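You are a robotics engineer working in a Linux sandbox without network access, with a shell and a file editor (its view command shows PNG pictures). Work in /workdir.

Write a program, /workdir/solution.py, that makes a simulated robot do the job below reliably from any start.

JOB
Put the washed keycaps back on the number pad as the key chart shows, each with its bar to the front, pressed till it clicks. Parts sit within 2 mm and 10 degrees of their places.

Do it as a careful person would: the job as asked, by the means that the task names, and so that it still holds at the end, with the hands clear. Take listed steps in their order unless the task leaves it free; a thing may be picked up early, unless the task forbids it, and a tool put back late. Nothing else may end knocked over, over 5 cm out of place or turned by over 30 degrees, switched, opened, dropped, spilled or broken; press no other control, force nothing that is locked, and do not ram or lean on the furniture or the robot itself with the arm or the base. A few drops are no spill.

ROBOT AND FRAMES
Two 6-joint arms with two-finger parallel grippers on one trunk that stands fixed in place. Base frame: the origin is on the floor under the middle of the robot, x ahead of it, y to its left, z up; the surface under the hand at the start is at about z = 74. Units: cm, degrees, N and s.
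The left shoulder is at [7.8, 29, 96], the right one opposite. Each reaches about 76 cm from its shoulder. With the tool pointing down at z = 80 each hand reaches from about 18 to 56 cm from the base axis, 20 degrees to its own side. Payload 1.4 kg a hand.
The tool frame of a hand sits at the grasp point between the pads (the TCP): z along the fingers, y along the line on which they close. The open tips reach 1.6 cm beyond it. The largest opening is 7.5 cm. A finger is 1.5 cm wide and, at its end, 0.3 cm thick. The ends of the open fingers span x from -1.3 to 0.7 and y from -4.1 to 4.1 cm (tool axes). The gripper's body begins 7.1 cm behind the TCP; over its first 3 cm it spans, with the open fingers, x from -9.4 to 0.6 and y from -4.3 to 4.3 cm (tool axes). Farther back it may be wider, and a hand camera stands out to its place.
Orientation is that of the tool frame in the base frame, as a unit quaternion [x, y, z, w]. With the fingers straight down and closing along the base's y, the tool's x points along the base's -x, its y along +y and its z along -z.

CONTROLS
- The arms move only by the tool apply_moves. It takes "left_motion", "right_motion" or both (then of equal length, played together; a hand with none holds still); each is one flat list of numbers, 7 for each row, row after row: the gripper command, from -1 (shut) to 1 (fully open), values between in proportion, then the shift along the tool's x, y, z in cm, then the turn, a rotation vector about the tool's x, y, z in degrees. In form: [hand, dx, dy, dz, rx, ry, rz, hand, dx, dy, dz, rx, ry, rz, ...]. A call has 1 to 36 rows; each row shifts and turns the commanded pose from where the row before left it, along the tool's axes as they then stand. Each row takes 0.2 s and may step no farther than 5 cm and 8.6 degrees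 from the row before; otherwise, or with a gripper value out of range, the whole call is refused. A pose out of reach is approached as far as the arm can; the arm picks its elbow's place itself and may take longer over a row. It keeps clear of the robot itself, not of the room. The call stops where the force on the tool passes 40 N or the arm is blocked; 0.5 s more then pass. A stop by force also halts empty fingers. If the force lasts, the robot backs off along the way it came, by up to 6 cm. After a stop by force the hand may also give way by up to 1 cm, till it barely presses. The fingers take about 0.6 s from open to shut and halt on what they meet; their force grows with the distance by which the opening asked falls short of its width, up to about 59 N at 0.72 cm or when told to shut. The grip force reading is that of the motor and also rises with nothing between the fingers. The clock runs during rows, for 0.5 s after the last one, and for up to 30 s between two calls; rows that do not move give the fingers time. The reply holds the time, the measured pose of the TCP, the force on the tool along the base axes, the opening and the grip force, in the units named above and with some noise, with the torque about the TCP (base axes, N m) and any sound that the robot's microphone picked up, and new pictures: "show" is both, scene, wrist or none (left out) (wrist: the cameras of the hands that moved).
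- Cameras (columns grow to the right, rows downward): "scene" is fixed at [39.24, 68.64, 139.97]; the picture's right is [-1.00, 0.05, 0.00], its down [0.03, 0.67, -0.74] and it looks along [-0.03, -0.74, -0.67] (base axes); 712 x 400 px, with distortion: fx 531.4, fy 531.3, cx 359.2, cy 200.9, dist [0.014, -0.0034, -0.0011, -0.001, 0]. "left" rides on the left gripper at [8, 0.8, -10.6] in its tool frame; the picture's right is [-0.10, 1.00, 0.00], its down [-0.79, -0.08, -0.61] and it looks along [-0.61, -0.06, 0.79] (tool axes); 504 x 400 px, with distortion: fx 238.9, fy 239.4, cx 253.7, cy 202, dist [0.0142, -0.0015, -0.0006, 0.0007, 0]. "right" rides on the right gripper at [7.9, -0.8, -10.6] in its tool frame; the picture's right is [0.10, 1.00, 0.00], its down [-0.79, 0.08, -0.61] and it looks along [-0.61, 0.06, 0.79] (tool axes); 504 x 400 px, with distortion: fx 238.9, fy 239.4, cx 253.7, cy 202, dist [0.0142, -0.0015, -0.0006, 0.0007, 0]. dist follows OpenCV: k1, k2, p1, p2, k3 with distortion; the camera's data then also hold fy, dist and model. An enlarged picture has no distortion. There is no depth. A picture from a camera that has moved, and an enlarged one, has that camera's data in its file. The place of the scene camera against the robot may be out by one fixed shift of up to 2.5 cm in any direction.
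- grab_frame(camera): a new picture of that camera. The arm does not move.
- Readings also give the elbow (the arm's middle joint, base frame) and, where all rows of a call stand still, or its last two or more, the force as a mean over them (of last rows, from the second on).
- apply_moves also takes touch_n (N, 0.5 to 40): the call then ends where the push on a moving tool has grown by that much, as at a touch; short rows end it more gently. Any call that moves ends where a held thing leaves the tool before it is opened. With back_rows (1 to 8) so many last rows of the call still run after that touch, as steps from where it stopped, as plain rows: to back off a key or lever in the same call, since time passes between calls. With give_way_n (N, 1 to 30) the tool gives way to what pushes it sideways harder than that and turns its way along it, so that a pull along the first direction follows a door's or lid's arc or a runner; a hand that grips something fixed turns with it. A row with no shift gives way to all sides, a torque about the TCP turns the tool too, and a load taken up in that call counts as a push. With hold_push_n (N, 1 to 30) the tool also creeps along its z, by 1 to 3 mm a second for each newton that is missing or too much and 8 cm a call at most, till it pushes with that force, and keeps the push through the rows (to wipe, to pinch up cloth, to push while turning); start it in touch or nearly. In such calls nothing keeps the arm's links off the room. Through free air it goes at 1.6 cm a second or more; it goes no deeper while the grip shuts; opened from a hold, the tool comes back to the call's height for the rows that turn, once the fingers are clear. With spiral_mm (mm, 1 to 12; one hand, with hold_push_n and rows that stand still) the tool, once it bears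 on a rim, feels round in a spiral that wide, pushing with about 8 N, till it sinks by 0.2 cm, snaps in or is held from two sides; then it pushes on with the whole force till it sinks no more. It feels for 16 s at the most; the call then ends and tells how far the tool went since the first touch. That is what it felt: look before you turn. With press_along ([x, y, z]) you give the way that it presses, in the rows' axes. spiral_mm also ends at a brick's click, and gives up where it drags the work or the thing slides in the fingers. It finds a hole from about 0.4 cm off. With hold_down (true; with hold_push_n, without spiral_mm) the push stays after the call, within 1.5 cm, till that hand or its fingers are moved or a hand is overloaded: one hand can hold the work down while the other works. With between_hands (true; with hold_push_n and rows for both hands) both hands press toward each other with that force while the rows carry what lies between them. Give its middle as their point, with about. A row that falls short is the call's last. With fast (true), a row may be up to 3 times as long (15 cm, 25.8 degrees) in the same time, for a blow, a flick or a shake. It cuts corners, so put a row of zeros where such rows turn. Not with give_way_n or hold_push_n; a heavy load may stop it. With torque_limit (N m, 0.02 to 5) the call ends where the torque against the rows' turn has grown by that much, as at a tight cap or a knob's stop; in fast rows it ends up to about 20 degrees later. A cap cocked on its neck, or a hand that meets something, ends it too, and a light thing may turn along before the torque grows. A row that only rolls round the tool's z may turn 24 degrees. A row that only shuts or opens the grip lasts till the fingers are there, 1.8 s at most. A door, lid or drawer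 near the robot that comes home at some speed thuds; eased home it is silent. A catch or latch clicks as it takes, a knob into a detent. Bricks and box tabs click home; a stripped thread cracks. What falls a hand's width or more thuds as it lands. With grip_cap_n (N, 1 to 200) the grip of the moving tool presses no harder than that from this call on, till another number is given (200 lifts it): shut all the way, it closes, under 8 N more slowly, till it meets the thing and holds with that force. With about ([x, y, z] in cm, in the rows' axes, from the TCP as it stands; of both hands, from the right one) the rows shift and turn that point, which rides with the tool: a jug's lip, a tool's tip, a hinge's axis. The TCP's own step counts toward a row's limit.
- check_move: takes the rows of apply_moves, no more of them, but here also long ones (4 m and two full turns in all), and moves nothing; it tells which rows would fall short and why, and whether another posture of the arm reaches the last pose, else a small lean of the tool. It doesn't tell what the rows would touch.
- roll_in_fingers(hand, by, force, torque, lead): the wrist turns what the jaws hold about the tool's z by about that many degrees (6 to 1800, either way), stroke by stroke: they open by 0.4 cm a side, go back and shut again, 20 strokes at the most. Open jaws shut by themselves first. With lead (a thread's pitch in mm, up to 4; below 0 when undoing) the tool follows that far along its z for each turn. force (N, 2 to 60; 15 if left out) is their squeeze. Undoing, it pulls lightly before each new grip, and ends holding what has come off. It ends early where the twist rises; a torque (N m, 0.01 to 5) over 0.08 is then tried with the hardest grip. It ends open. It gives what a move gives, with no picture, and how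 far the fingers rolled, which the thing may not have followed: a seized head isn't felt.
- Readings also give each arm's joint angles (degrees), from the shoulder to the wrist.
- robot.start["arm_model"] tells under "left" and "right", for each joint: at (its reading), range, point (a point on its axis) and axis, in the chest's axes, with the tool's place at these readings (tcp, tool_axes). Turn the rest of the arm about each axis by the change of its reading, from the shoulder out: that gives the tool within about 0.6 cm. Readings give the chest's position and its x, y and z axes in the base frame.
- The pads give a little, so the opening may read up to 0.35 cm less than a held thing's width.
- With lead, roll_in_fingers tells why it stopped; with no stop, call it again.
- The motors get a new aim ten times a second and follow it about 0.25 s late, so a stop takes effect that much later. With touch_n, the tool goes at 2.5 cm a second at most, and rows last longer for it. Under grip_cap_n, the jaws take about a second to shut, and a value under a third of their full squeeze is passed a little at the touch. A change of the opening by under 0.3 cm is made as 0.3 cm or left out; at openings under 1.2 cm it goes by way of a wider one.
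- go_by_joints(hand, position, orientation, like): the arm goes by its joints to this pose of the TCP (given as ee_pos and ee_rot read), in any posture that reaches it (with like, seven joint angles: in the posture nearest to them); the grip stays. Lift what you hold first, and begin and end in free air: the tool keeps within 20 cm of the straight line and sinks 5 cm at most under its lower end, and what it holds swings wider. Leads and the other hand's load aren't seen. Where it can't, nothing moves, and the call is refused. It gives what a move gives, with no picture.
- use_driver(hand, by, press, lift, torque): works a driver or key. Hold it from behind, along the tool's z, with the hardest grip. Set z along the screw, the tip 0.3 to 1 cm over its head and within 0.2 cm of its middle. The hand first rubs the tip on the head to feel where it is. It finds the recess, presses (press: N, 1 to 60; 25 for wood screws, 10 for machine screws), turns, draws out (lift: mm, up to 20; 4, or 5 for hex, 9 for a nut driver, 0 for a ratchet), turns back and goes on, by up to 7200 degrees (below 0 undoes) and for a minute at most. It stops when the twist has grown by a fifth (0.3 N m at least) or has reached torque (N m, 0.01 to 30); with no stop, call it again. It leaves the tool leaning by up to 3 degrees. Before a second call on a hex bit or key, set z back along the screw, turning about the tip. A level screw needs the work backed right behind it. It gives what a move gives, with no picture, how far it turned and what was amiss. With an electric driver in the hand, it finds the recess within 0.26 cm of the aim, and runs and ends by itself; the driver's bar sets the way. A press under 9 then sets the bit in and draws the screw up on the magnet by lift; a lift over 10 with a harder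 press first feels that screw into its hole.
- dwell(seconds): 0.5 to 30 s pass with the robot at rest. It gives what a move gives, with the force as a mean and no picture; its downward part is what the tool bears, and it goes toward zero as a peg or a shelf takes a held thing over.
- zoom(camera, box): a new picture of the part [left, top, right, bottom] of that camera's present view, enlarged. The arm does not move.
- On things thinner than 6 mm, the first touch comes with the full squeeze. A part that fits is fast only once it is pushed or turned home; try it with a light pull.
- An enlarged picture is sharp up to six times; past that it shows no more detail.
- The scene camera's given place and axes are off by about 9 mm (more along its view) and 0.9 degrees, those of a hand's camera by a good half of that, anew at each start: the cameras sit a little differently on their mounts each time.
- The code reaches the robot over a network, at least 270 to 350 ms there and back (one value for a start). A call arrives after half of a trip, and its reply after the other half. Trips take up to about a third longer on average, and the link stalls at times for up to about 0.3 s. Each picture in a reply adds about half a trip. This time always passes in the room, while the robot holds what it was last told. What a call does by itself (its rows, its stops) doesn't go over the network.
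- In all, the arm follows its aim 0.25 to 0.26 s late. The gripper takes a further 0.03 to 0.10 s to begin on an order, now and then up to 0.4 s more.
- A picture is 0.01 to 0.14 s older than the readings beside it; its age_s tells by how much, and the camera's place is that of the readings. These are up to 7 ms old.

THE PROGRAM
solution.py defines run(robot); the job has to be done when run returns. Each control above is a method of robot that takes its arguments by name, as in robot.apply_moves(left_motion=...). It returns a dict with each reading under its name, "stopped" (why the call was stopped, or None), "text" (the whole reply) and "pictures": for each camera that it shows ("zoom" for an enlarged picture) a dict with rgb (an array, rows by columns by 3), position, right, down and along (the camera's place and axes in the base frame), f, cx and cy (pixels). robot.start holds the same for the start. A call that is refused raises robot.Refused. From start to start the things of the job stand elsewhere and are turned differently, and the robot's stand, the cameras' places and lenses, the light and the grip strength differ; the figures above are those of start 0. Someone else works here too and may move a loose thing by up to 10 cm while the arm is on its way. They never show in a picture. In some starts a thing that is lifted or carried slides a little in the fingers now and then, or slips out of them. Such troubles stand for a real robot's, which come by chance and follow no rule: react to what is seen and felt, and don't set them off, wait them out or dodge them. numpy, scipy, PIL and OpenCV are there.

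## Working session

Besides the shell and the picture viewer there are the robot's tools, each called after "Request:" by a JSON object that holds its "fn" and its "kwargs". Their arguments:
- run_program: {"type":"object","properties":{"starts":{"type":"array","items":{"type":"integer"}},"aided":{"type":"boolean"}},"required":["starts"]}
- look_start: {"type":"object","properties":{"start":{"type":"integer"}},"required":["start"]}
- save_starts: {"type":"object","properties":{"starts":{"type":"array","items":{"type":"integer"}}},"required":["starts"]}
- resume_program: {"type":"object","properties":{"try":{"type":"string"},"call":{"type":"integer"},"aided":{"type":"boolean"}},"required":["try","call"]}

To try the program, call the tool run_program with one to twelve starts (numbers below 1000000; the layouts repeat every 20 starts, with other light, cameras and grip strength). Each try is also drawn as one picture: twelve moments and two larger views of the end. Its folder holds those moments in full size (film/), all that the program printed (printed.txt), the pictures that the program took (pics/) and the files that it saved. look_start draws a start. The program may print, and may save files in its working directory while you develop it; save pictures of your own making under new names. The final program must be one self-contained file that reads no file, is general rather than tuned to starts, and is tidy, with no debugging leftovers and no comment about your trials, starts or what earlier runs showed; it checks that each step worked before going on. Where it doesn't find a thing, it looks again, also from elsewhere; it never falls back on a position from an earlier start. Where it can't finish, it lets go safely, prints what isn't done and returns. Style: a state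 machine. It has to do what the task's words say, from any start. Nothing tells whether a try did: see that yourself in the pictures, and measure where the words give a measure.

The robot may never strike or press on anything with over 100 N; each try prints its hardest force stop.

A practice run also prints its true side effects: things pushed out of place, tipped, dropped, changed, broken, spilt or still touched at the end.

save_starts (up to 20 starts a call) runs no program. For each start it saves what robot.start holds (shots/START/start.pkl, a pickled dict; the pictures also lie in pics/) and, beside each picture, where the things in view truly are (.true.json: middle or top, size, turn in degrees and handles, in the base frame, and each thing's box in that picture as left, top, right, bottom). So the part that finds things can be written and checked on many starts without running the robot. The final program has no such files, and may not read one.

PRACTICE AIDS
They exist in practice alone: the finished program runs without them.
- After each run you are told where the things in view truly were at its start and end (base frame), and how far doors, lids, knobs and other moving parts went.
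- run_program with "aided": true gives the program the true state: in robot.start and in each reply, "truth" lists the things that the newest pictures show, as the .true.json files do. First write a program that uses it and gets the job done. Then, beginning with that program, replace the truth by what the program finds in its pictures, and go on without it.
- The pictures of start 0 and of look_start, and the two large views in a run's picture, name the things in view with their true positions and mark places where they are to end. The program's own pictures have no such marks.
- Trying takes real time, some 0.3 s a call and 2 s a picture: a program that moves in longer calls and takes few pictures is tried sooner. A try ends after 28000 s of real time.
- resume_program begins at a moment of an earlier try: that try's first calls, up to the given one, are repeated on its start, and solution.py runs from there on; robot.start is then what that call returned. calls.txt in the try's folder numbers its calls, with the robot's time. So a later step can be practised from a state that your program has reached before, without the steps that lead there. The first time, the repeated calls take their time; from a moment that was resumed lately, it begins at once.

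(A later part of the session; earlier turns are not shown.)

```bash
cd /workdir; cat src/60_plan.py src/65_look.py; cat dev/tools.py dev/summ.py dev/sab.py dev/exp.sh
```

```text
# ---------------------------------------------------------------- choosing a grasp

GRIP_HEIGHT = 0.72  # of the fingertips over a cap's foot: low enough to hold, high enough to fit between keys
HOVER = 2.2
TILTS = np.arange(-25, 46, 5)
MIN_ROOM = 8
LENS = np.vstack([rectangle([1.6, 2.4], z) for z in (-12.2, -9)]) + [8, 0, 0]
TIPS, POKE = rectangle([0.54, 0.9], 1.55), np.array([0.5, 0, 1.57])  # corners of the tips on a cap, and shut

# reach: the tool's pose over the cap as it lies; hold: the cap's pose in the tool; goal: the tool's pose to set it down.
Plan = namedtuple('Plan', 'arm reach hold width opening goal', defaults=[None])


def each_applied(poses, points):
    return points @ poses[:, :3, :3].transpose(0, 2, 1) + poses[:, None, :3, 3]


def fingers_at(point, yaw, tilt):
    """The tool pose whose fingertips are over the point, their lowest corner level with it."""
    R = pointing(yaw, tilt)
    middle = R @ [0.324 * np.clip(tilt / 25, -1, 1), 0, 1.55]
    return pose(point - np.r_[middle[:2], (TIPS @ R[2]).min()], R)


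def hand_points(opening):
    """Points on the open fingers and on the camera, in the tool frame."""
    rows = [[x, side * (opening / 2 + y * (0.3 + 0.25 * (TIP_Z - z))), z] for z in (1.55, 0.5, -0.5)
            for side in (1, -1) for x in np.linspace(0.6, -0.54 - 0.9 * (TIP_Z - z), 4) for y in (0, 1)]
    return np.vstack([rows, LENS])


def crowding(free):
    """The cost of leaving only so much room round the hand."""
    return 80 * np.maximum(0, 0.5 - free) + 1500 * np.maximum(0, -0.05 - free)


def strain(arm, poses):
    """The cost of working at one or many tool poses and just above; infinite beyond reach or too near the trunk."""
    above = poses.copy()
    above[..., 2, 3] += HOVER + 0.8
    room = np.minimum(arm.room(poses), arm.room(above))
    cost = np.maximum(0, 37 - room)
    for T in arm.shunned:
        near = norm(poses[..., :3, 3] - T[:3, 3], axis=-1) < 1.5
        cost = cost + 30 * near * (np.sum(poses[..., :3, :3] * T[:3, :3], (-1, -2)) > 2.98)
    return np.where((room < MIN_ROOM) | (poses[..., 0, :] @ [0, 0, -25, 1] < 17), np.inf, cost)


def grip_choices(key, cap):
    """Fingertip points and spare openings with which a cap may be taken, with their costs."""
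    if standing(cap):
        points = [(0, apply(cap, UP * GRIP_HEIGHT))]
    else:
        heights, middle = apply(cap, cap_corners(key))[:, 2], apply(cap, UP * 0.35)
        floor = max(heights.min(), TABLE_Z)
        points = [(60 / (heights.max() - z), np.r_[middle[:2], z]) for z in np.arange(floor + 0.3, heights.max() - 0.3, 0.22)]
    return [(cost + extra, point, spare) for cost, point in points for extra, spare in ((0, 1.6), (20, 0.9), (60, 0.3))]


def grasps(belief, key):
    """All ways to take a loose cap by two sides: (cost, tilt, plan). A skewed cap squares up as the fingers shut."""
    cap, options = belief.loose[key], []
    choices, middle = grip_choices(key, cap), apply(cap, MIDDLE)
    for axis, sign in product(range(2), (1, -1)):
        across, width = cap[:3, axis] * sign, 2 * (CAP_FOOT + EXTRA[key][axis])
        if abs(across[2]) > 0.75:
            continue
        yaw, level = np.degrees(np.arctan2(-across[0], across[1])), across * [1, 1, 0] / norm(across[:2])
        squared = pose(middle, aligning(across, level) @ cap[:3, :3]) @ pose(-MIDDLE)
        span = max(width, np.ptp(apply(cap, cap_corners(key)) @ level))
        for skew in (0, 12, -12, 24, -24):
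            turned = np.array([fingers_at(np.zeros(3), yaw + skew, tilt) for tilt in TILTS])
            costs = np.array([cost + crowding(belief.clearance(each_applied(turned, hand_points(span + spare)) + point, key))
                              for cost, point, spare in choices])
            for T, tilt, cost, k in zip(turned, TILTS, costs.min(0), costs.argmin(0)):
                _, point, spare = choices[k]
                cost += abs(skew) + 2 * width + 100 * across[2] ** 2 + max(0, tilt - 30)
                hold = inv(fingers_at(point, yaw, tilt)) @ squared
                options += [(cost + strain(arm, shifted(T, point)), tilt, Plan(arm, inv(cap) @ shifted(T, point), hold, width, span + spare))
                            for arm in belief.arms]
    return [option for option in options if np.isfinite(option[0])]


def plan_seating(belief, key, options, limit):
    """The best grasp, at no more than that cost, with which the cap can go straight onto its switch, or None."""
    best = limit, None
    for cost, tilt, plan in options if standing(belief.loose[key]) else []:
        cost += strain(plan.arm, belief.seat(key) @ inv(plan.hold)) + 3 * plan.arm.parked
        cost += abs(tilt - 3) + 8 * max(0, tilt - 30) + 8 * max(0, -10 - tilt) + 5 * belief.flanks(key, plan.hold) ** 2
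        best = min(best, (cost, plan), key=lambda option: option[0])
    log('  seating cost', round(float(best[0]), 1))  # dev
    return best[1]


def free_spots(belief, key):
    """A few roomy places on the table: (cost, point), the cost growing away from where both arms reach well."""
    grid = np.array([[x, y, TABLE_Z] for x in np.arange(29, 47.0) for y in np.arange(-22, 23.0)])
    tight = 4 * np.maximum(0, 4.5 - belief.clearance(grid[:, None] + UP * 0.1, key)) ** 2
    wishes = [(36, 0), *product([36], (-7, 7)), *product((32, 42), (-15, 15))]
    chosen = {np.argmin(tight + 0.5 * norm(grid[:, :2] - wish, axis=1)) for wish in wishes}
    return [(tight[k] + max(0, norm(grid[k, :2] - wishes[0]) - 7), grid[k]) for k in chosen]


def work_left(belief, R):
    """How far from being seated a cap is that is let go with these axes (... by 3 by 3)."""
    lean = np.degrees(np.arccos(np.clip(R[..., 2, 2], -1, 1)))
    yaw = np.degrees(np.arctan2(R[..., 1, 0] - R[..., 0, 1], R[..., 0, 0] + R[..., 1, 1]))
    upright = np.abs(wrap(yaw - yaw_of(belief.pad))) / 3 + 2 * lean + 4 * np.maximum(0, lean - 40)
    on_side = 350 + 80 * np.abs(R[..., 1, 2]) + np.abs(lean - 100) + 4 * np.maximum(0, lean - 113)
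    return np.where(lean < 52, upright, np.where(lean < 122, on_side, 800 + 80 * np.abs(R[..., 1, :2]).min(-1)))


def plan_regrasp(belief, key, options):
    """The best way to set the cap down nearer, better turned or more upright, or None."""
    turns = np.array([fingers_at(UP * GRIP_HEIGHT, *each) for each in product(range(-180, 180, 15), TILTS)])
    spots = free_spots(belief, key)
    goals = np.array([shifted(T, spot) for _, spot in spots for T in turns])
    effort = np.repeat([cost for cost, _ in spots], len(turns)) + crowding(belief.clearance(each_applied(goals, LENS), key))
    effort = {arm: effort + strain(arm, goals) for arm in belief.arms}
    best = np.inf, None
    for cost, tilt, plan in options:
        left = np.tile(work_left(belief, turns[:, :3, :3] @ plan.hold[:3, :3]), len(spots))
        costs = cost + abs(tilt) / 4 + effort[plan.arm] + left
        best = min(best, (costs.min(), plan._replace(goal=goals[costs.argmin()])), key=lambda option: option[0])
    log('  regrasp cost', round(float(best[0]), 1))  # dev
    if best[1] is None:
        return None
    plan = best[1]
    bottom = min(lowest(key, plan.goal @ plan.hold), apply(plan.goal, TIPS)[:, 2].min())
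    return plan._replace(goal=shifted(plan.goal, UP * (TABLE_Z - bottom)))


def easiest(arms, turns, costs, place):
    """The arm and the tool pose, of those that place(arm, R) gives for each yaw and tilt, that cost least."""
    best = np.inf, None, None
    for arm in arms:
        poses = np.array([place(arm, pointing(*each)) for each in turns])
        total = (costs + strain(arm, poses) + 3 * np.maximum(0, poses[:, 0, 3] - 52) + 4 * arm.parked
                 - 0.3 * arm.side * poses[:, 1, 3].mean())
        best = min(best, (total.min(), arm, poses[total.argmin()]), key=lambda option: option[0])
    return best[1:]


def plan_view(arms, point, distance, yaw):
    """An arm and a tool pose from which a point of the table shows in the free upper part of the picture."""
    turns = np.array(list(product(range(yaw - 30, yaw + 31, 10), TILTS)))
    return easiest(arms, turns, np.abs(turns - [yaw, 0]) @ [0.3, 0.5],
                   lambda arm, R: pose(point - R @ apply(arm.mount, distance * np.array([0, -0.42, 0.91])), R))


def plan_push(arms, point):
    """An arm and a tool pose that set the lowest corner of the shut fingertips on a point."""
    turns = np.array(list(product(range(-60, 61, 15), TILTS[TILTS >= 10])))
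    return easiest(arms, turns, np.abs(turns) @ [0.1, 1], lambda _, R: pose(point - R @ POKE, R))


# ---------------------------------------------------------------- looking

CARRY_Z = PAD_Z + RIM_Z + HOVER + GRIP_HEIGHT + TIP_Z
NEAR, FAR = 22, 29  # distances from which the table is viewed


class Lookout:
    """The arms, what is known, and the ways of finding out more. arm and key are the ones at work."""

    def __init__(self, robot):
        self.arms = [Arm(robot, hand) for hand in ('left', 'right')]
        self.belief = Belief(self.arms)
        self.arm, self.key = self.arms[0], None

    def use(self, arm):
        for other in self.arms:
            if other is not arm:
                other.park()
        self.arm = arm
        return arm

    def view(self, point, distance, yaw=0, arms=None):
        """Bring a camera over a point of the table. True if one got there."""
        arm, T = plan_view(arms or self.arms, np.r_[point[:2], TABLE_Z], distance, yaw)
        return arm is not None and self.use(arm).travel(T, CARRY_Z, OPEN if arm.hold is None else None)

    def frame(self, point, width):
        """A picture that is about that wide at a point of the room."""
        return self.arm.look(point, np.clip(2.1 * norm(point - self.arm.camera[:3, 3]) / width, 1, 6))

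    def wanted(self):
        """The caps being looked for: the one at work, or all unknown ones before the work begins."""
        return [key for key in self.belief.missing() if self.key in (None, key)]

    def spot_pad(self):
        """Look for the pad anywhere in view. True if it was found."""
        arm, belief = self.arm, self.belief
        guesses = pad_guesses(arm.look(), arm.camera, arm.hidden(self.key, 0.25))[:2]
        for guess in guesses + [belief.pad] * (self.key is not None):
            picture = self.frame(guess[:3, 3], 21)
            T, share, cov = catch_pad(picture, inv(arm.camera) @ guess, belief.seated, arm.hidden(self.key))
            log('  spot_pad', (arm.camera @ T)[:3, 3], round(yaw_of(arm.camera @ T)), round(share, 2))  # dev
            if self.credible(T, share):
                belief.saw_pad(arm, T, cov)
                return True
        return False

    def credible(self, T, share):
        """Whether a fit of the pad can be trusted; it takes less where it agrees with what is known."""
        seen, known = self.arm.camera @ T, self.belief.pad
        agrees = norm((seen - known)[:2, 3]) < 0.7 and angle_between(seen, known) < 6
        return share > (0.6 if agrees else PAD_SHARE) and lean_of(seen) < 10 and abs(seen[2, 3] - PAD_Z) < 3

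    def track_pad(self, picture, seated=None):
        """Fit the pad near where it should be. Gives its pose as the arm sees it, or None."""
        arm, belief, fits = self.arm, self.belief, []
        guess = inv(arm.camera) @ belief.pad
        for search, depth in ((0.6, 0), (1.5, 0), (1.5, 0.7), (1.5, -0.7)):
            fits.append(fit_pad(picture, shifted(guess, UP * depth), seated or belief.seated, arm.hidden(self.key),
                                [1, 1, 1, 2, 2, 3], search))
            if fits[-1][1] > PAD_SHARE:
                break
        T, share, cov = max(fits, key=lambda fit: fit[1])
        log('  pad', round(share, 2))  # dev
        return belief.saw_pad(arm, T, cov) if self.credible(T, share) else None

    def read_cap(self, picture, point, reach):
        """Note the cap that stands near a point of the table. Gives its name and its pose as seen, or two Nones."""
        arm = self.arm
        (likeness, key, guess), *rest = read_print(picture, arm.camera, point, reach=reach)
        log('  read', key, round(float(likeness), 2), rest[0][1], round(float(rest[0][0]), 2))  # dev
        if likeness > LIKENESS and key not in self.belief.seated:
            T, share, cov = fit_cap(picture, key, inv(arm.camera) @ guess, arm.fingers(), [1, 1, 1, 3, 3, 8], 0.1)
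            if share > CAP_SHARE and standing(arm.camera @ T):
                return key, self.belief.saw_cap(arm, key, T, cov)
            log('  POOR cap fit', share)  # dev
        return None, None

    def fallen_near(self, picture, point, reach, pad):
        """The rating and the pose of the best shape near a point that could be the cap at work."""
        arm, belief = self.arm, self.belief
        known = belief.known_edges(picture, arm.camera, pad, self.key)
        fits = find_fallen(picture, arm.camera, self.key, point, reach, arm.fingers(), known)
        rating, T = next((fit for fit in fits if belief.possible(self.key, fit[1])), (0, None))
        log('  fallen', round(rating), '' if T is None else (apply(T, MIDDLE), round(lean_of(T))))  # dev
        return rating / (1.3 if EXTRA[self.key].any() else 1), T

    def spot_cap(self, point, reach):
        """Look closely at a point. Gives the name of the cap there, its pose as seen, and whether its print was read."""
        arm, belief = self.arm, self.belief
        raised = point[2] > TABLE_Z + 1.5
        picture = self.frame(point, 10 if raised else 8.4)
        key, T = (None, None) if raised else self.read_cap(picture, point, reach)
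        if key or self.key not in belief.missing():
            return key, T, key is not None
        pad = self.track_pad(picture) if raised else None
        rating, T = self.fallen_near(picture, point, reach + 0.5, belief.pad if pad is None else pad)
        if rating < FALLEN_RATING:
            return None, None, False
        key, upright = self.read_cap(picture, T[:3, 3], 0.6) if standing(T) else (None, None)
        if key:
            return key, upright, True
        return self.key, belief.saw_cap(arm, self.key, inv(arm.camera) @ T, np.eye(6)), False

    def scan(self, hint=None):
        """Look closely at the things in view that are not yet known, those nearest to a hint first."""
        arm, blanks = self.arm, 0
        points = cap_guesses(arm.look(), arm.camera, arm.hidden(self.key, 0.25))
        for point in points if hint is None else sorted(points, key=lambda point: norm((point - hint)[:2])):
            if self.wanted() and blanks < 3 and self.belief.clearance(point[None]) > 0.8:
                blanks += self.spot_cap(point, 1.2)[0] is None

    def comb(self, point):
        """Go over the surroundings of a point patch by patch, for a cap that lies on or against something."""
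        middle = np.r_[point[:2], TABLE_Z + 1.5]
        picture = self.frame(middle, 21)
        patches = [middle + self.belief.pad[:3, :2] @ step for step in product((-5.4, 0, 5.4), repeat=2)]
        found = [self.fallen_near(picture, patch, 3.1, self.belief.pad) for patch in patches]
        for rating, T in sorted(found, key=lambda each: -each[0])[:3]:
            if self.wanted() and rating > 0.7 * FALLEN_RATING:
                self.spot_cap(apply(T, MIDDLE), 1.0)

    def follow_cap(self, cap):
        """Fit a standing cap anew from close by. Gives its pose as the arm now sees it."""
        arm = self.arm
        picture = arm.look(apply(cap, UP * 0.6), 4.5)
        T, share, cov = fit_cap(picture, self.key, inv(arm.camera) @ cap, arm.fingers(), [1, 1, 1, 3, 3, 5], 0.5)
        log('  follow', round(share, 2))  # dev
        return self.belief.saw_cap(arm, self.key, T, cov) if share > CAP_SHARE else cap

    def see_held(self, zoom):
        """Fit the held cap and the pad in one picture. Gives whether the cap showed, and the pad's pose or None."""
        arm = self.arm
        cap = (arm.tool @ arm.hold)[:3, 3]
        toward = apply(self.belief.pad, UP * 2) - cap
        picture = arm.look(cap + toward * min(0.5, 1.6 / norm(toward)), zoom)
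        for search in (0.5, 1.0):
            T, share, _ = fit_cap(picture, self.key, inv(arm.mount) @ arm.hold, arm.fingers(), [0.4, 0.4, 0.4, 8, 8, 5], search)
            log('  held', twist_of(inv(self.plan.hold) @ arm.mount @ T), round(share, 2), arm.opening)  # dev
            if share > CAP_SHARE:
                arm.hold = arm.mount @ T
                return True, self.track_pad(picture)
        return False, None

    def shows_print(self, picture, key, seat):
        """Whether a cap's print shows at a pose on the pad."""
        def marks_at(T):
            return picture.visible(T, legend_marks(key), self.arm.fingers() @ T)

        guess = inv(self.arm.camera) @ seat
        T, share, _ = picture.match(guess, marks_at, [0.15, 0.15, 0.03, 1, 1, 5], 0.15)
        log('  print', key, twist_of(inv(guess) @ T), round(share, 2))  # dev
        return share > 0.75 and norm((T - guess)[:3, 3]) < 0.3


import pickle, os, glob, builtins, time
np.set_printoptions(precision=2,suppress=True,linewidth=200)
def log(*a):
    if os.path.exists('.link'):
        with open('dev.txt','a') as f: builtins.print(*a,file=f)
    else: builtins.print(*a)
def sheet(ims,n,out='/workdir/v/m.png',scale=1,labels=None):
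    H=max(i.shape[0] for i in ims);W=max(i.shape[1] for i in ims);T=[]
    for k,i in enumerate(ims):
        t=np.zeros((H,W,3),np.uint8);t[:i.shape[0],:i.shape[1]]=np.clip(i if i.ndim==3 else i[...,None],0,255)
        t=cv2.resize(t,None,fx=scale,fy=scale,interpolation=cv2.INTER_AREA)
        if labels is not None: cv2.putText(t,str(labels[k]),(2,12),0,0.45,(255,255,0),1)
        T.append(t)
    while len(T)%n:T.append(T[0]*0)
    cv2.imwrite(out,np.vstack([np.hstack(T[i:i+n]) for i in range(0,len(T),n)])[...,::-1])
def draw(v,T,P,col=(0,255,0),im=None,s=1):
    if im is None: im=cv2.resize(np.clip(v.rgb*1.3,0,255).astype(np.uint8),None,fx=s,fy=s,interpolation=cv2.INTER_CUBIC)
    for u in (v.pixels(apply(T,P[:,:3]))+.5)*s-.5:
        if np.abs(u).max()<5000: cv2.circle(im,tuple(np.round(u*16).astype(int)),8,col,-1,cv2.LINE_AA,4)
    return im
def read(r,h): return pose(r[h+'_ee_pos'],Rotation.from_quat(r[h+'_ee_rot']).as_matrix())
HIST=[];CALLS=[0]
def dev_move(a,r,steps):
    CALLS[0]+=1
    HIST.append(('move',a.hand,np.array([q for g,q in steps]),a.q.copy(),a.offset.copy(),{k:v for k,v in r.items() if k not in('pictures','text','truth')}))
    extra=[l for l in r['text'].split('\n') if not l.startswith(('left_','right_','chest','clock','left joints','right joints','truth','stops so far'))]
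    if extra:log('   TEXT',CALLS[0],extra)
def dev_settle(a):
    CALLS[0]+=1
    HIST.append(('move',a.hand,np.array([a.aim]),a.q.copy(),a.offset.copy(),{'stopped':None,a.hand+'_opening':a.opening}))
def dev_look(a,shot):
    CALLS[0]+=1
    HIST.append(('look',a.hand,{k:v for k,v in shot.items() if k!='rgb'},a.q.copy(),a.offset.copy(),a.opening,a.mount.copy(),CALLS[0],a.camera))
def truth(r):
    return {t['name'].split()[0]:t for t in r.get('truth',[])}
def dev_state(j,state):
    b=j.belief
    HIST.append(('state',state.name,j.key,CALLS[0],b.pad.copy(),dict(b.loose),dict(b.seated),j.arm.hold))
    HIST.append(('job',CALLS[0],state.name,freeze(j)))
    log(CALLS[0],state.name,j.key,round(time.time()-T0))
def dev_fault():
    import traceback;log(traceback.format_exc())
def dev_release(j):
    a,b=j.arm,j.belief
    if j.key not in b.seated:return
    p=a.look(apply(b.pad,SPOT[j.key]*.7+UP*2.5),2.7)
    T,sh,cov=fit_pad(p,inv(a.camera)@b.pad,b.seated,a.fingers(),[1,1,1,2,2,3],.8)
    U,sh2,_=fit_cap(p,j.key,T@b.seated[j.key],a.fingers(),[.3,.3,.3,5,5,5],.2)
    log('  AFTER',twist_of(pose(-SPOT[j.key])@inv(T)@U),round(sh,2),round(sh2,2))
def freeze(j):
    import copy
    def f(v):
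        if isinstance(v,Arm):return('ARM',v.hand)
        if isinstance(v,Plan):return('PLAN',[f(x) for x in v])
        if isinstance(v,(list,tuple)):return type(v)(f(x) for x in v)
        if isinstance(v,State):return('STATE',v.name)
        if isinstance(v,dict) and any(isinstance(k,Arm) for k in v):return('BYARM',{k.hand:x for k,x in v.items()})
        return copy.deepcopy(v)
    d=lambda o:{k:f(v) for k,v in vars(o).items() if k not in('robot','wide','chain','belief','arms')}
    return d(j),d(j.belief),[d(a) for a in j.arms]
def thaw(robot,run,call,last=True):
    st,H=pickle.load(open(glob.glob(f'/workdir/runs/{run}*/log.pkl')[0],'rb'))
    now=robot.start;robot.start=st;j=Job(robot);A={a.hand:a for a in j.arms}
    _,_,state,(dj,db,da)=[h for h in H if h[0]=='job' and h[1]==call][-1 if last else 0]
    def g(v):
        if isinstance(v,tuple) and len(v)==2 and isinstance(v[0],str):
            if v[0]=='ARM':return A[v[1]]
            if v[0]=='PLAN':return Plan(*[g(x) for x in v[1]])
            if v[0]=='STATE':return State[v[1]]
            if v[0]=='BYARM':return{A[k]:x for k,x in v[1].items()}
        if isinstance(v,(list,tuple)):return type(v)(g(x) for x in v)
        return v
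    for o,d in zip([j,j.belief]+j.arms,[dj,db]+da):
        for k,v in d.items():setattr(o,k,g(v))
    CALLS[0]=call;return j,State[state]
def old_arm(robot,run,call,hand='left'):
    st,H=pickle.load(open(glob.glob(f'/workdir/runs/{run}*/log.pkl')[0],'rb'));robot.start=st;a=Arm(robot,hand)
    for h in [h for h in H if h[0] in('move','look')][:call]:
        if h[1]!=hand:continue
        a.q,a.offset=h[3],h[4]
        if h[0]=='move':a.aim=h[2][-1] if not h[5]['stopped'] else h[3];a.opening=h[5][hand+'_opening']
        else:a.mount=h[6]
    CALLS[0]=call;return a
T0=time.time()
if 'Job' in globals():
  _run=run
  def run(robot):
    try:globals().get('experiment',_run)(robot)
    except Exception:
        import traceback;log(traceback.format_exc());raise
    finally:
        pickle.dump(({k:v for k,v in robot.start.items()},HIST),open('log.pkl','wb'));log('END',CALLS[0],round(time.time()-T0))
import sys,glob,re
# one line per pick; with -q only the picks with something unusual
quiet='-q' in sys.argv
nums=lambda s:[float(x) for x in re.findall(r'-?\d+\.?\d*',s)]
for d in sorted(sum((glob.glob(f'/workdir/runs/{a}*') for a in sys.argv[1:] if a!='-q'),[])):
    print('==',d.split('/')[-1]);line='';odd=False;g=i=0
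    def flush():
        if line and(odd or not quiet or g>3 or i>2):print(line)
    for l in open(d+'/dev.txt'):
        l=l.rstrip();add=''
        m=re.match(r'(\d+) ([A-Z_]+) (\S+) (\d+)',l)
        if m:
            if m[2] in('APPROACH','PUSH'):flush();line=f'{m[1]} {m[3]}';odd=False;g=i=0;add=' PUSH'*(m[2]=='PUSH')
            elif m[2]=='SEARCH':add=' S'*(m[3]!='None')
            elif m[2] not in('CHOOSE','GRASP','CARRY','INSERT','PRESS','RELEASE','FREE','SET_DOWN','FINISH','CALIBRATE','INSPECT') and int(m[1])>6:add=f' <{m[2]}@{m[1]}>'
        elif l.startswith('  plan'):
            w=l.split();line+=' '+w[1][0]+w[3]
            if 'regrasp' in l:
                line+='R'
                if w[5]!='0':add=w[5]+str([round(x,1) for x in nums(l)[-3:]]).replace(' ','')
        elif l.startswith('  at grasp'):n=nums(l);g+=1;line+=' g' if quiet and g<4 else f' g({(n[0]**2+n[1]**2)**.5:.2f},{n[2]:.2f})'
        elif l.startswith('  held'):
            n=nums(l)
            if ' h' not in line:line+=f' h{n[2]:.2f}'
            if n[6]<.8:add=f' heldshare{n[6]}'
        elif l.startswith('  pad '):
            if nums(l)[0]<.85:add=f' pad{nums(l)[0]}'
        elif l.startswith('  spot_pad'):
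            if nums(l)[-1]<.85:add=f' spot{nums(l)[-1]}'
        elif l.startswith('  INSERT'):n=nums(l);i+=1;line+=f' I({n[0]:.2f},{n[1]:.2f},{n[2]:.2f})'
        elif l.startswith('  fallen'):add=(' f'+l.split()[1])*(nums(l)[0]>15)
        elif l.startswith('  follow'):add=f' follow{nums(l)[0]}'*(nums(l)[0]<.7)
        elif l.startswith('  print'):add=f' print-{l.split()[1]}{nums(l)[-1]}'*(nums(l)[-1]<.85)
        elif l.startswith('mount'):add=f' mount{nums(l)[-1]}'*(nums(l)[-1]<.85)
        elif l.startswith('  PRESS'):line+=' P'+l.split()[1];add='' if 'True' in l else '!NOCLICK'
        elif 'TEXT' in l:
            if 'blocked' in l:line+=' blk';add=' OUTSIDE'*('outside' in l and ' I(' not in line)
            elif 'left the tool' in l:add=' LEFT'
            elif 'snap' not in l:add=' '+l.strip()[9:110]
        elif 'Poke' in l:line+=' k'
        elif 'Report' in l:add=(' '+l.strip())*(l.count('[]')<3)
        elif 'MOVED' in l:add=(' '+l.strip())*(line!='')
        elif l.startswith('END'):add=' '+l
        elif re.search('POOR|Traceback|Error|^  ![A-Za-z]',l):add=' '+l.strip()[:110]
        if add:line+=add;odd=True
    flush()
def experiment(robot):
    rng=np.random.default_rng(int(abs(robot.start['left_ee_pos'][0])*1000+abs(robot.start['right_ee_pos'][1])*100));done=set();carry=Job.carry
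    def sab(j):
        a=j.arm
        if j.key not in done and j.plan.goal is None:
            done.add(j.key)
            if rng.random()<0.6:
                G=shifted(j.belief.seat(j.key,RIM_Z)@inv(a.hold),UP*HOVER);f=min(1,rng.uniform(.3,1.15))
                q=a.q+(a.joints(G)-a.q)*f;T=a.chain.tool(q+a.offset);T[2,3]=CARRY_Z;T[:2,3]+=rng.normal(0,.6,2)
                a.travel(T,CARRY_Z);log('  !Sabotage',round(f,2));a.send([a.opening+1.2,a.opening+1.2,0,0])
        return carry(j)
    Job.carry=sab;Job(robot).run()
cd /workdir; cat src/[0-9]*.py dev/tools.py - > solution.py; python3 -c "import solution"
```

```bash
cd /workdir; bash dev/build.sh; cat src/35_find.py src/37_fallen.py
```

```text
# ---------------------------------------------------------------- finding things without a guess

PAD_SHARE, CAP_SHARE = 0.8, 0.7  # the share of a thing's edges that a sound fit meets
LIKENESS = 0.8  # the correlation that a print reaches with its own template


def peaks(score, radius, floor):
    """Rows and columns of the local maxima above floor, best first."""
    size = 2 * int(radius) + 1
    disc = cv2.getStructuringElement(cv2.MORPH_ELLIPSE, (size, size))
    found = np.argwhere((score >= cv2.dilate(score, disc)) & (score > floor))
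    return found[np.argsort(-score[tuple(found.T)])]


def mean_over(kernel, image, seen):
    """The mean of what is in view under a kernel, and the share of the kernel that is in view."""
    kernel, seen = np.float32(kernel / kernel.sum()), seen.astype(np.float32)
    share = cv2.filter2D(seen, -1, kernel, borderType=cv2.BORDER_CONSTANT)
    return cv2.filter2D(image * seen, -1, kernel, borderType=cv2.BORDER_CONSTANT) / np.maximum(share, 0.05), share


def pad_guesses(picture, camera, bodies):
    """Likely poses of the pad in the room: where a dark frame of its size lies on the lighter table."""
    area, scale = pose([50, 5, PAD_Z + 0.8]), 3
    colours, seen, points = picture.top_view(inv(camera) @ area, [28, 40], scale, bodies)
    red = np.log(colours[..., 0] + 10)
    grid = np.dstack(np.meshgrid(*[np.arange(-9 * scale, 9 * scale + 1) / scale] * 2))
    yaws, scores = np.arange(0, 180, 7.5), []
    for yaw in yaws:
        local = grid @ turn([0, 0, yaw])[:2, :2]
        beyond = np.abs(local) - PAD_HALF
        rim, outside = np.abs(beyond.max(2) + 0.6) < 0.6, np.abs(beyond.max(2) - 0.9) < 0.7
        steps = []
        for axis, sign in ((0, 1), (0, -1), (1, 1), (1, -1)):
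            side = (beyond.argmax(2) == axis) & (local[..., axis] * sign > 0)
            (inner, in_view), (outer, out_view) = (mean_over(part & side, red, seen) for part in (rim, outside))
            steps.append(np.clip(outer - inner, -0.5, 1.2) * np.clip(3 * np.minimum(in_view, out_view), 0, 1))
        scores.append(np.mean(steps, 0) + 0.5 * np.min(steps, 0))
    scores = np.array(scores)
    return [flat_pose(*apply(area, points[r, c])[:2], PAD_Z, yaws[scores[:, r, c].argmax()])
            for r, c in peaks(scores.max(0), 4 * scale, 0.25)]


def cap_guesses(picture, camera, bodies):
    """Likely places of caps in the room, best first: small patches that stand out from a plain surround."""
    area, scale = pose([48, 5, TABLE_Z + 0.6]), 5
    colours, seen, points = picture.top_view(inv(camera) @ area, [30, 50], scale, bodies)
    level = np.log(colours + 15)
    rounded_level = np.uint8(np.clip((level - 2.7) * 85, 0, 255))
    rounded_level[~seen] = np.median(rounded_level[seen], 0) if seen.any() else 0
    change = level - (cv2.medianBlur(rounded_level, 6 * scale + 1) / 85 + 2.7)
    grey = change.mean(2, keepdims=True)
    odd = np.float32(np.sqrt(grey[..., 0] ** 2 + 6 * np.square(change - grey).mean(2)))
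    radius = np.hypot(*np.meshgrid(*[np.arange(-4 * scale, 4 * scale + 1) / scale] * 2))
    middle, in_view = mean_over(np.exp(-0.5 * (radius / 0.7) ** 2), np.minimum(odd, 0.9), seen)
    busy, _ = mean_over((radius > 2.2) & (radius < 3.2), np.float32(odd > 0.12), seen)
    steps = np.round([turn([0, 0, yaw])[:2, 0] * 2.8 * scale for yaw in range(0, 180, 15)]).astype(int)
    ridge = np.max([np.minimum(np.roll(middle, step, (0, 1)), np.roll(middle, -step, (0, 1))) for step in steps], 0)
    rating = np.minimum(middle - 1.3 * ridge, 0.15) * (1 - busy) * (in_view > 0.8)
    found = [tuple(at) for at in peaks(middle * (in_view > 0.3), 2.2 * scale, 0.06) if rating[tuple(at)] > 0.03]
    return [apply(area, points[at]) for at in sorted(found, key=lambda at: -rating[at])]


def catch_pad(picture, guess, seated, others):
    """Fit the pad from a rough guess that may also be turned by quarter turns."""
    def marks_at(T):
        return picture.visible(T, edge_marks(rectangle(PAD_HALF - 0.03, 1.12), BLUE, 0.25), others @ T)

    best = guess, 0.0, np.eye(6)
    for yaw in (0, 90, 20, -20):
        T = start = guess @ flat_pose(0, 0, 0, yaw)
        for reach in (2.0, 0.8, 0.3):
            T = picture.fit(T, marks_at, start, [2, 2, 2, 3, 3, 20], reach)[0]
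        for half_turn in (0, 180):
            fit = fit_pad(picture, T @ flat_pose(0, 0, 0, half_turn), seated, others, [1, 1, 1, 4, 4, 4], 2.2)
            best = max(best, fit, key=lambda fit: fit[1])
        if best[1] > PAD_SHARE:
            break
    return best


PRINT_SCALE, PRINT_YAWS = 24, range(0, 360, 6)
PRINT_DISC = cv2.getStructuringElement(cv2.MORPH_ELLIPSE, (31, 31)) > 0


def standardised(rows):
    rows = rows - rows.mean(-1, keepdims=True)
    return rows / (norm(rows, axis=-1, keepdims=True) + 1e-3)


@lru_cache(None)
def print_templates(key):
    """The middle of a cap's top as top_view would show it, one row of pixels for each yaw."""
    size, rows = 4 * len(PRINT_DISC), []
    for yaw in PRINT_YAWS:
        outlines = [line @ turn([0, 0, -yaw])[:2, :2] * 4 * PRINT_SCALE + (size - 1) / 2 for line in legend(key)]
        ink = cv2.fillPoly(np.zeros((size, size), np.uint8), [np.int32(line * 16) for line in outlines], 255, cv2.LINE_AA, 4)
        ink = cv2.resize(np.float32(ink), PRINT_DISC.shape, interpolation=cv2.INTER_AREA)
        rows.append(cv2.GaussianBlur(ink, (0, 0), 0.8)[PRINT_DISC])
    return standardised(np.array(rows)) * (1 if key in TEAL else -1)


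def read_print(picture, camera, point, keys=CHART, reach=1.2):
    """Which cap stands upright near a point of the table: (likeness, key, pose in the room), best first."""
    plane = pose([*point[:2], TABLE_Z + PRINT_Z])
    colours, _, points = picture.top_view(inv(camera) @ plane, 0.625 + reach, PRINT_SCALE, NOTHING)
    grey = cv2.GaussianBlur(colours @ np.float32(CHANNEL[BRIGHT]), (0, 0), 0.5)
    patches = standardised(np.lib.stride_tricks.sliding_window_view(grey, PRINT_DISC.shape)[..., PRINT_DISC])
    results = []
    for key in keys:
        likeness = (patches.reshape(-1, patches.shape[2]) @ print_templates(key).T).reshape(*patches.shape[:2], -1)
        row, column, k = np.unravel_index(likeness.argmax(), likeness.shape)
        x, y, _ = apply(plane, points[row + len(PRINT_DISC) // 2, column + len(PRINT_DISC) // 2])
        results.append((likeness.max(), key, flat_pose(x, y, TABLE_Z, PRINT_YAWS[k])))
    return sorted(results, key=lambda result: -result[0])


# ---------------------------------------------------------------- a cap that lies any way up

FALLEN_RATING = 24  # the support that a fallen cap's edges reach in a fair view


def colour_likeness(key, colours):
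    """From 0 to 1: how well each pixel suits the cap's plastic, in light or shade."""
    red, green, blue = np.moveaxis(np.log(colours + 8), -1, 0)
    if key in TEAL:
        margin = np.minimum(green - red - 0.3, green - blue + 0.25)
    elif key == 'enter':
        margin = np.minimum(red - green - 0.35, green - blue - 0.25)
    else:
        bright = green - np.percentile(green, 90) + 1.4
        margin = np.minimum.reduce([red - blue + 0.12, 0.3 - np.abs(red - green), bright])
    return np.clip(0.5 + 5 * margin, 0, 1)


class EdgeMaps:
    """A view straight at a point, split into its edges of eight directions, less those of known things.

    The point, the bodies that hide parts of the view and the known marks are given in the camera's frame.
    """

    def __init__(self, picture, key, point, half, scale, others, known):
        self.key, self.scale, self.distance = key, scale, norm(point)
        self.frame = pose(R=aligning(UP, point))
        colours, seen, _ = picture.top_view(self.frame @ pose(UP * self.distance), half, scale, others)
        self.size = len(seen)
        level = cv2.GaussianBlur(np.log(colours + 20), (0, 0), 0.7)
        gx, gy = (cv2.Sobel(level, -1, *d, scale=1 / 4).reshape(1, -1, 3) for d in ((1, 0), (0, 1)))
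        slopes = np.array([contrast(gx * np.cos(a) + gy * np.sin(a), np.array([ANY])).reshape(seen.shape)
                           for a in np.arange(8) * np.pi / 8])
        edges = np.tanh(np.maximum(slopes - np.roll(slopes, 4, 0) - 0.6 * (slopes.max(0) - slopes), 0) / 0.09)
        explained = np.zeros(edges.shape, np.uint8)
        explained[tuple(self.cells(inv(self.frame)[None], known)[0].T)] = 1
        explained = explained | np.roll(explained, 1, 0) | np.roll(explained, -1, 0)
        maps, width = [], np.ones((2 * int(0.12 * scale) + 1,) * 2)
        for edge, mask in zip(np.float32(edges), explained):
            ridge = cv2.GaussianBlur(cv2.dilate(edge, np.ones((2, 2))), (0, 0), 0.6) - 0.45
            maps.append(np.where(cv2.dilate(mask, width), np.minimum(ridge, -0.1), ridge))
        self.maps = np.float32(np.array([*maps, 3 * colour_likeness(key, colours) - 2.6]) * seen)

    def cells(self, poses, marks):
        """Map, row and column of each mark, for each pose in this view's frame."""
        axes = poses[:, :3, :3].transpose(0, 2, 1)
        points = marks[:, :3] @ axes + poses[:, None, :3, 3]
        along = marks[:, 3:6] @ axes
        along = along - points * along[..., 2:] / points[..., 2:]
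        layer = np.round(np.arctan2(along[..., 0], -along[..., 1]) * 8 / np.pi).astype(int) % 8
        uv = np.round(points[..., 1::-1] / points[..., 2:] * self.distance * self.scale + self.size / 2 - 0.1)
        return np.dstack([layer, np.clip(uv, 0, self.size - 1).astype(int)])

    def templates(self, poses):
        """For each pose, the cells of the cap's edges that show, and those of a few points that tell its colour."""
        wires, hollow = wire_frame(self.key), hollow_marks(self.key)[::3]
        inner = np.c_[MIDDLE + 0.6 * (cap_corners(self.key)[:32:2] - MIDDLE), np.ones((16, 4))]
        eye = inv(poses)[:, :3, 3]
        facing = np.maximum(eye @ wires[:, 7:10].T, eye @ wires[:, 10:].T) > 0.12 * self.distance
        shows = np.c_[facing, hollow_in_view(self.key, hollow, eye), np.ones((len(poses), len(inner)), bool)]
        cells = self.cells(poses, np.vstack([wires[:, :7], hollow, inner]))
        cells[:, -len(inner):, 0] = 8
        return [each[chosen] for each, chosen in zip(cells, shows)]

    def rate(self, T):
        """How well the picture supports a cap at T, in the camera's frame; not at all if the colour is wrong."""
        cells = self.templates((inv(self.frame) @ T)[None])[0]
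        support = self.maps[tuple(cells.T)]
        return support.sum() if support[cells[:, 0] == 8].mean() > -1.1 else -99

    def search(self, reach):
        """The best pose, in the camera's frame, for each way that the cap may be turned, best first."""
        k, count = np.arange(300) + 0.5, int(reach * self.scale)
        spins = np.arange(0, 180 if EXTRA[self.key].any() else 90, 11.25)
        angles = [(a, b, c) for a, b in zip(k * 137.508, np.degrees(np.arccos(1 - k / 150))) for c in spins]
        poses = np.array([pose(UP * self.distance, R) @ pose(-MIDDLE)
                          for R in Rotation.from_euler('ZYZ', angles, degrees=True).as_matrix()])
        found = []
        for T, cells in zip(poses, self.templates(poses)):
            score = np.zeros((2 * count + 1,) * 2, np.float32)
            for layer, row, column in cells.tolist():
                score += self.maps[layer, row - count:row + count + 1, column - count:column + count + 1]
            row, column = np.subtract(divmod(score.argmax(), len(score)), count) / self.scale
            found.append((score.max(), T, [column, row, self.distance]))
        found.sort(key=lambda each: -each[0])
        return [self.frame @ pose(R=aligning(UP, ray)) @ T for _, T, ray in found[:300]]


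def spun(key, T):
    """The poses that differ from T only in which way the print faces."""
    return [T @ flat_pose(0, 0, 0, yaw) for yaw in range(0, 360, 180 if EXTRA[key].any() else 90)]


def alike(key, T, U):
    return norm(apply(T, MIDDLE) - apply(U, MIDDLE)) < 0.3 and min(angle_between(V, U) for V in spun(key, T)) < 16


def lowest(key, T):
    return apply(T, cap_corners(key))[:, 2].min()


def at_rest(T):
    """The pose turned about the cap's middle till it lies on the face that is nearest to the bottom."""
    faces = np.array([-UP, UP, *CAP_SIDES]) @ T[:3, :3].T
    return pose(apply(T, MIDDLE), aligning(faces[faces[:, 2].argmin()], -UP) @ T[:3, :3]) @ pose(-MIDDLE)


def on_table(key, T):
    return shifted(T, UP * (TABLE_Z - lowest(key, T)))


def find_fallen(picture, camera, key, point, reach, others, known):
    """Poses in the room that a cap may have whose middle shows within reach of a point: (rating, pose), best first."""
    back, guesses, fits = inv(camera), [], []
    coarse, fine = (EdgeMaps(picture, key, apply(back, point), reach + 2.6, scale, others, known) for scale in (13, 26))
    for guess in coarse.search(reach):
        if len(guesses) < 20 and not any(alike(key, guess, T) for T in guesses):
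            guesses.append(guess)
    outline = partial(cap_marks, picture, key, others, printed=False)
    for guess in guesses:
        T = picture.fit(guess, outline, guess, [1, 1, 1, 12, 12, 12], 0.14)[0]
        rest = back @ at_rest(camera @ T)
        rest = picture.fit(rest, outline, rest, [1, 1, 1, 0.7, 0.7, 0.7], 0.1)[0]
        fits += [(fine.rate(T), T), (fine.rate(rest) + 8, rest)]
    for rating, T in sorted(fits, key=lambda fit: -fit[0])[:4]:
        for U in spun(key, T) if inv(T)[2, 3] > 0.3 * norm(T[:3, 3]) else []:
            U, share, _ = fit_cap(picture, key, U, others, [0.5, 0.5, 0.5, 8, 8, 8], 0.25)
            if share > 0.85 and len(picture.visible(U, legend_marks(key), others @ U)) > 20:
                fits.append((fine.rate(U) + 30, U))
    return [(rating, camera @ T) for rating, T in sorted(fits, key=lambda fit: -fit[0])]
```

Request:
{"fn": "run_program", "kwargs": {"starts": [1,16,202,303]}}

```text
start 1: the program ran to its end; ended at 725 s after 369 calls; force stops 0; side effects: none; picture: runs/036_start1/film.png
truly, at the start (base frame, cm): number pad middle [48.5, 10.0, 74.7], turned -90.0 degrees; lock keycap middle [57.1, 3.7, 74.5], turned -104.0 degrees; slash keycap middle [34.1, -13.4, 74.5], turned -100.0 degrees; star keycap middle [46.8, 22.4, 74.5], turned -109.0 degrees; minus keycap middle [30.0, 21.1, 74.5], turned -114.0 degrees; seven keycap middle [40.2, -1.7, 74.5], turned -104.0 degrees; eight keycap middle [48.8, 28.4, 74.5], turned -136.0 degrees; nine keycap middle [32.4, -4.1, 74.5], turned -86.0 degrees; plus keycap middle [39.9, 18.4, 74.5], turned -79.0 degrees; four keycap middle [62.1, 22.3, 74.5], turned -89.0 degrees; five keycap middle [55.4, -7.0, 74.5], turned -13.0 degrees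; six keycap middle [61.5, -8.1, 74.5], turned -86.0 degrees; one keycap middle [44.6, 2.0, 74.5], turned -93.0 degrees; two keycap middle [47.1, -14.8, 74.5], turned -111.0 degrees; three keycap middle [52.4, 37.1, 74.5], turned 27.0 degrees; enter keycap middle [49.1, 32.7, 74.5], turned -84.0 degrees
truly, at the end (base frame, cm): number pad middle [48.6, 9.5, 74.7], turned -90.0 degrees; lock keycap middle [52.5, 12.3, 76.3], turned -90.0 degrees; slash keycap middle [52.5, 10.4, 76.3], turned -90.0 degrees; star keycap middle [52.5, 8.5, 76.3], turned -90.0 degrees; minus keycap middle [52.5, 6.6, 76.3], turned -90.0 degrees; seven keycap middle [50.6, 12.3, 76.3], turned -90.0 degrees; eight keycap middle [50.6, 10.4, 76.3], turned -90.0 degrees; nine keycap middle [50.5, 8.5, 76.3], turned -90.0 degrees; plus keycap middle [49.6, 6.6, 76.3], turned -90.0 degrees; four keycap middle [48.6, 12.3, 76.3], turned -90.0 degrees; five keycap middle [48.6, 10.4, 76.3], turned -90.0 degrees; six keycap middle [48.6, 8.5, 76.3], turned -89.0 degrees; one keycap middle [46.7, 12.3, 76.3], turned -90.0 degrees; two keycap middle [46.7, 10.4, 76.3], turned -90.0 degrees; three keycap middle [46.7, 8.5, 76.3], turned -91.0 degrees; enter keycap middle [45.8, 6.6, 76.3], turned -90.0 degrees
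The cap "star" slipped out of the fingers.
All caps have clicked home and were seen in their places.

start 16: the program ran to its end; ended at 698 s after 353 calls; force stops 0; side effects: none; picture: runs/036_start16/film.png
truly, at the start (base frame, cm): number pad middle [48.5, -5.0, 74.7], turned -90.0 degrees; lock keycap middle [37.6, -13.2, 74.5], turned -89.0 degrees; slash keycap middle [47.2, -32.0, 74.5], turned -111.0 degrees; star keycap middle [39.0, 6.2, 74.5], turned -85.0 degrees; minus keycap middle [41.1, 17.4, 74.5], turned -101.0 degrees; seven keycap middle [52.0, -17.3, 74.5], turned 98.0 degrees; eight keycap middle [59.3, 11.5, 74.5], turned -101.0 degrees; nine keycap middle [40.9, -25.4, 74.5], turned -109.0 degrees; plus keycap middle [33.5, 4.0, 74.5], turned -122.0 degrees; four keycap middle [64.2, -6.0, 74.5], turned -61.0 degrees; five keycap middle [56.8, -23.9, 74.5], turned -75.0 degrees; six keycap middle [44.5, -17.8, 74.5], turned -58.0 degrees; one keycap middle [57.0, -18.9, 74.5], turned -65.0 degrees; two keycap middle [36.1, -21.7, 74.5], turned -93.0 degrees; three keycap middle [53.2, 7.0, 74.5], turned -93.0 degrees; enter keycap middle [58.9, 1.1, 74.5], turned 43.0 degrees
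truly, at the end (base frame, cm): number pad middle [48.6, -5.0, 74.7], turned -90.0 degrees; lock keycap middle [52.4, -2.1, 76.3], turned -90.0 degrees; slash keycap middle [52.4, -4.0, 76.3], turned -91.0 degrees; star keycap middle [52.4, -5.9, 76.3], turned -90.0 degrees; minus keycap middle [52.4, -7.8, 76.3], turned -89.0 degrees; seven keycap middle [50.5, -2.1, 76.3], turned -90.0 degrees; eight keycap middle [50.5, -4.0, 76.3], turned -90.0 degrees; nine keycap middle [50.5, -5.9, 76.3], turned -91.0 degrees; plus keycap middle [49.5, -7.8, 76.3], turned -90.0 degrees; four keycap middle [48.6, -2.1, 76.3], turned -91.0 degrees; five keycap middle [48.6, -4.0, 76.3], turned -90.0 degrees; six keycap middle [48.6, -5.9, 76.3], turned -90.0 degrees; one keycap middle [46.7, -2.1, 76.3], turned -89.0 degrees; two keycap middle [36.1, -21.7, 74.5], turned -93.0 degrees; three keycap middle [46.7, -5.9, 76.3], turned -90.0 degrees; enter keycap middle [45.7, -7.8, 76.3], turned -90.0 degrees
Not done, not on the pad: two.

start 202: the program ran to its end; ended at 608 s after 308 calls; force stops 0; side effects: none; picture: runs/036_start202/film.png
truly, at the start (base frame, cm): number pad middle [48.5, 0.0, 74.7], turned -90.0 degrees; lock keycap middle [49.2, -9.9, 74.5], turned -113.0 degrees; slash keycap middle [38.8, -13.0, 74.5], turned -57.0 degrees; star keycap middle [44.7, 13.0, 74.5], turned -126.0 degrees; minus keycap middle [44.3, 29.1, 74.5], turned -117.0 degrees; seven keycap middle [34.9, -9.4, 74.5], turned -105.0 degrees; eight keycap middle [54.2, 17.5, 74.5], turned 175.0 degrees; nine keycap middle [33.5, -15.7, 74.5], turned -131.0 degrees; plus keycap middle [37.3, -0.5, 74.5], turned -134.0 degrees; four keycap middle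 [43.9, 8.5, 74.5], turned 143.0 degrees; five keycap middle [42.9, -8.9, 74.5], turned -122.0 degrees; six keycap middle [48.3, -15.6, 74.5], turned -87.0 degrees; one keycap middle [54.0, -11.8, 74.5], turned -93.0 degrees; two keycap middle [48.9, -25.0, 74.5], turned -65.0 degrees; three keycap middle [59.1, 28.2, 74.5], turned -83.0 degrees; enter keycap middle [48.1, 22.8, 74.5], turned -101.0 degrees
truly, at the end (base frame, cm): number pad middle [48.2, -0.3, 74.7], turned -92.0 degrees; lock keycap middle [52.1, 2.5, 76.3], turned -92.0 degrees; slash keycap middle [52.0, 0.6, 76.3], turned -92.0 degrees; star keycap middle [52.0, -1.3, 76.3], turned -90.0 degrees; minus keycap middle [51.9, -3.2, 76.3], turned -91.0 degrees; seven keycap middle [50.2, 2.5, 76.3], turned -91.0 degrees; eight keycap middle [50.1, 0.6, 76.3], turned -92.0 degrees; nine keycap middle [50.1, -1.3, 76.3], turned -91.0 degrees; plus keycap middle [49.1, -3.2, 76.3], turned -91.0 degrees; four keycap middle [48.3, 2.6, 76.3], turned -92.0 degrees; five keycap middle [48.2, 0.7, 76.3], turned -91.0 degrees; six keycap middle [48.2, -1.2, 76.3], turned -91.0 degrees; one keycap middle [46.4, 2.6, 76.3], turned -92.0 degrees; two keycap middle [46.3, 0.7, 76.3], turned -92.0 degrees; three keycap middle [46.3, -1.2, 76.3], turned -91.0 degrees; enter keycap middle [45.3, -3.1, 76.3], turned -91.0 degrees
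All caps have clicked home and were seen in their places.

start 303: the program ran to its end; ended at 626 s after 302 calls; force stops 0; side effects: none; picture: runs/036_start303/film.png
truly, at the start (base frame, cm): number pad middle [49.1, -2.7, 74.7], turned -171.0 degrees; lock keycap middle [51.7, -13.3, 74.5], turned -93.0 degrees; slash keycap middle [34.2, -21.8, 74.5], turned -39.0 degrees; star keycap middle [47.7, 9.5, 74.5], turned 95.0 degrees; minus keycap middle [50.3, 25.1, 74.5], turned -66.0 degrees; seven keycap middle [40.5, -6.4, 74.5], turned -97.0 degrees; eight keycap middle [44.5, 22.0, 74.5], turned -158.0 degrees; nine keycap middle [47.2, -12.3, 74.5], turned -108.0 degrees; plus keycap middle [31.2, -0.5, 74.5], turned -82.0 degrees; four keycap middle [53.8, 11.0, 74.5], turned -118.0 degrees; five keycap middle [60.7, -5.3, 74.5], turned -86.0 degrees; six keycap middle [45.4, -16.9, 74.5], turned -62.0 degrees; one keycap middle [57.3, -12.3, 74.5], turned -80.0 degrees; two keycap middle [46.6, -28.1, 74.5], turned -97.0 degrees; three keycap middle [53.8, 19.3, 74.5], turned 86.0 degrees; enter keycap middle [38.9, 6.8, 74.5], turned -121.0 degrees
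truly, at the end (base frame, cm): number pad middle [48.8, -3.1, 74.7], turned -175.0 degrees; lock keycap middle [52.0, -6.6, 76.3], turned -175.0 degrees; slash keycap middle [50.1, -6.8, 76.3], turned -175.0 degrees; star keycap middle [48.2, -7.0, 76.3], turned -175.0 degrees; minus keycap middle [46.3, -7.2, 76.3], turned -171.0 degrees; seven keycap middle [51.8, -4.7, 76.3], turned -175.0 degrees; eight keycap middle [49.9, -4.9, 76.3], turned -175.0 degrees; nine keycap middle [48.0, -5.1, 76.3], turned -175.0 degrees; plus keycap middle [46.0, -4.3, 76.3], turned -175.0 degrees; four keycap middle [51.6, -2.8, 76.3], turned -174.0 degrees; five keycap middle [49.7, -3.0, 76.3], turned -175.0 degrees; six keycap middle [47.8, -3.2, 76.3], turned -175.0 degrees; one keycap middle [51.4, -1.0, 76.3], turned -174.0 degrees; two keycap middle [49.5, -1.1, 76.3], turned -175.0 degrees; three keycap middle [47.6, -1.3, 76.3], turned -175.0 degrees; enter keycap middle [45.6, -0.5, 76.3], turned -174.0 degrees
All caps have clicked home and were seen in their places.
```

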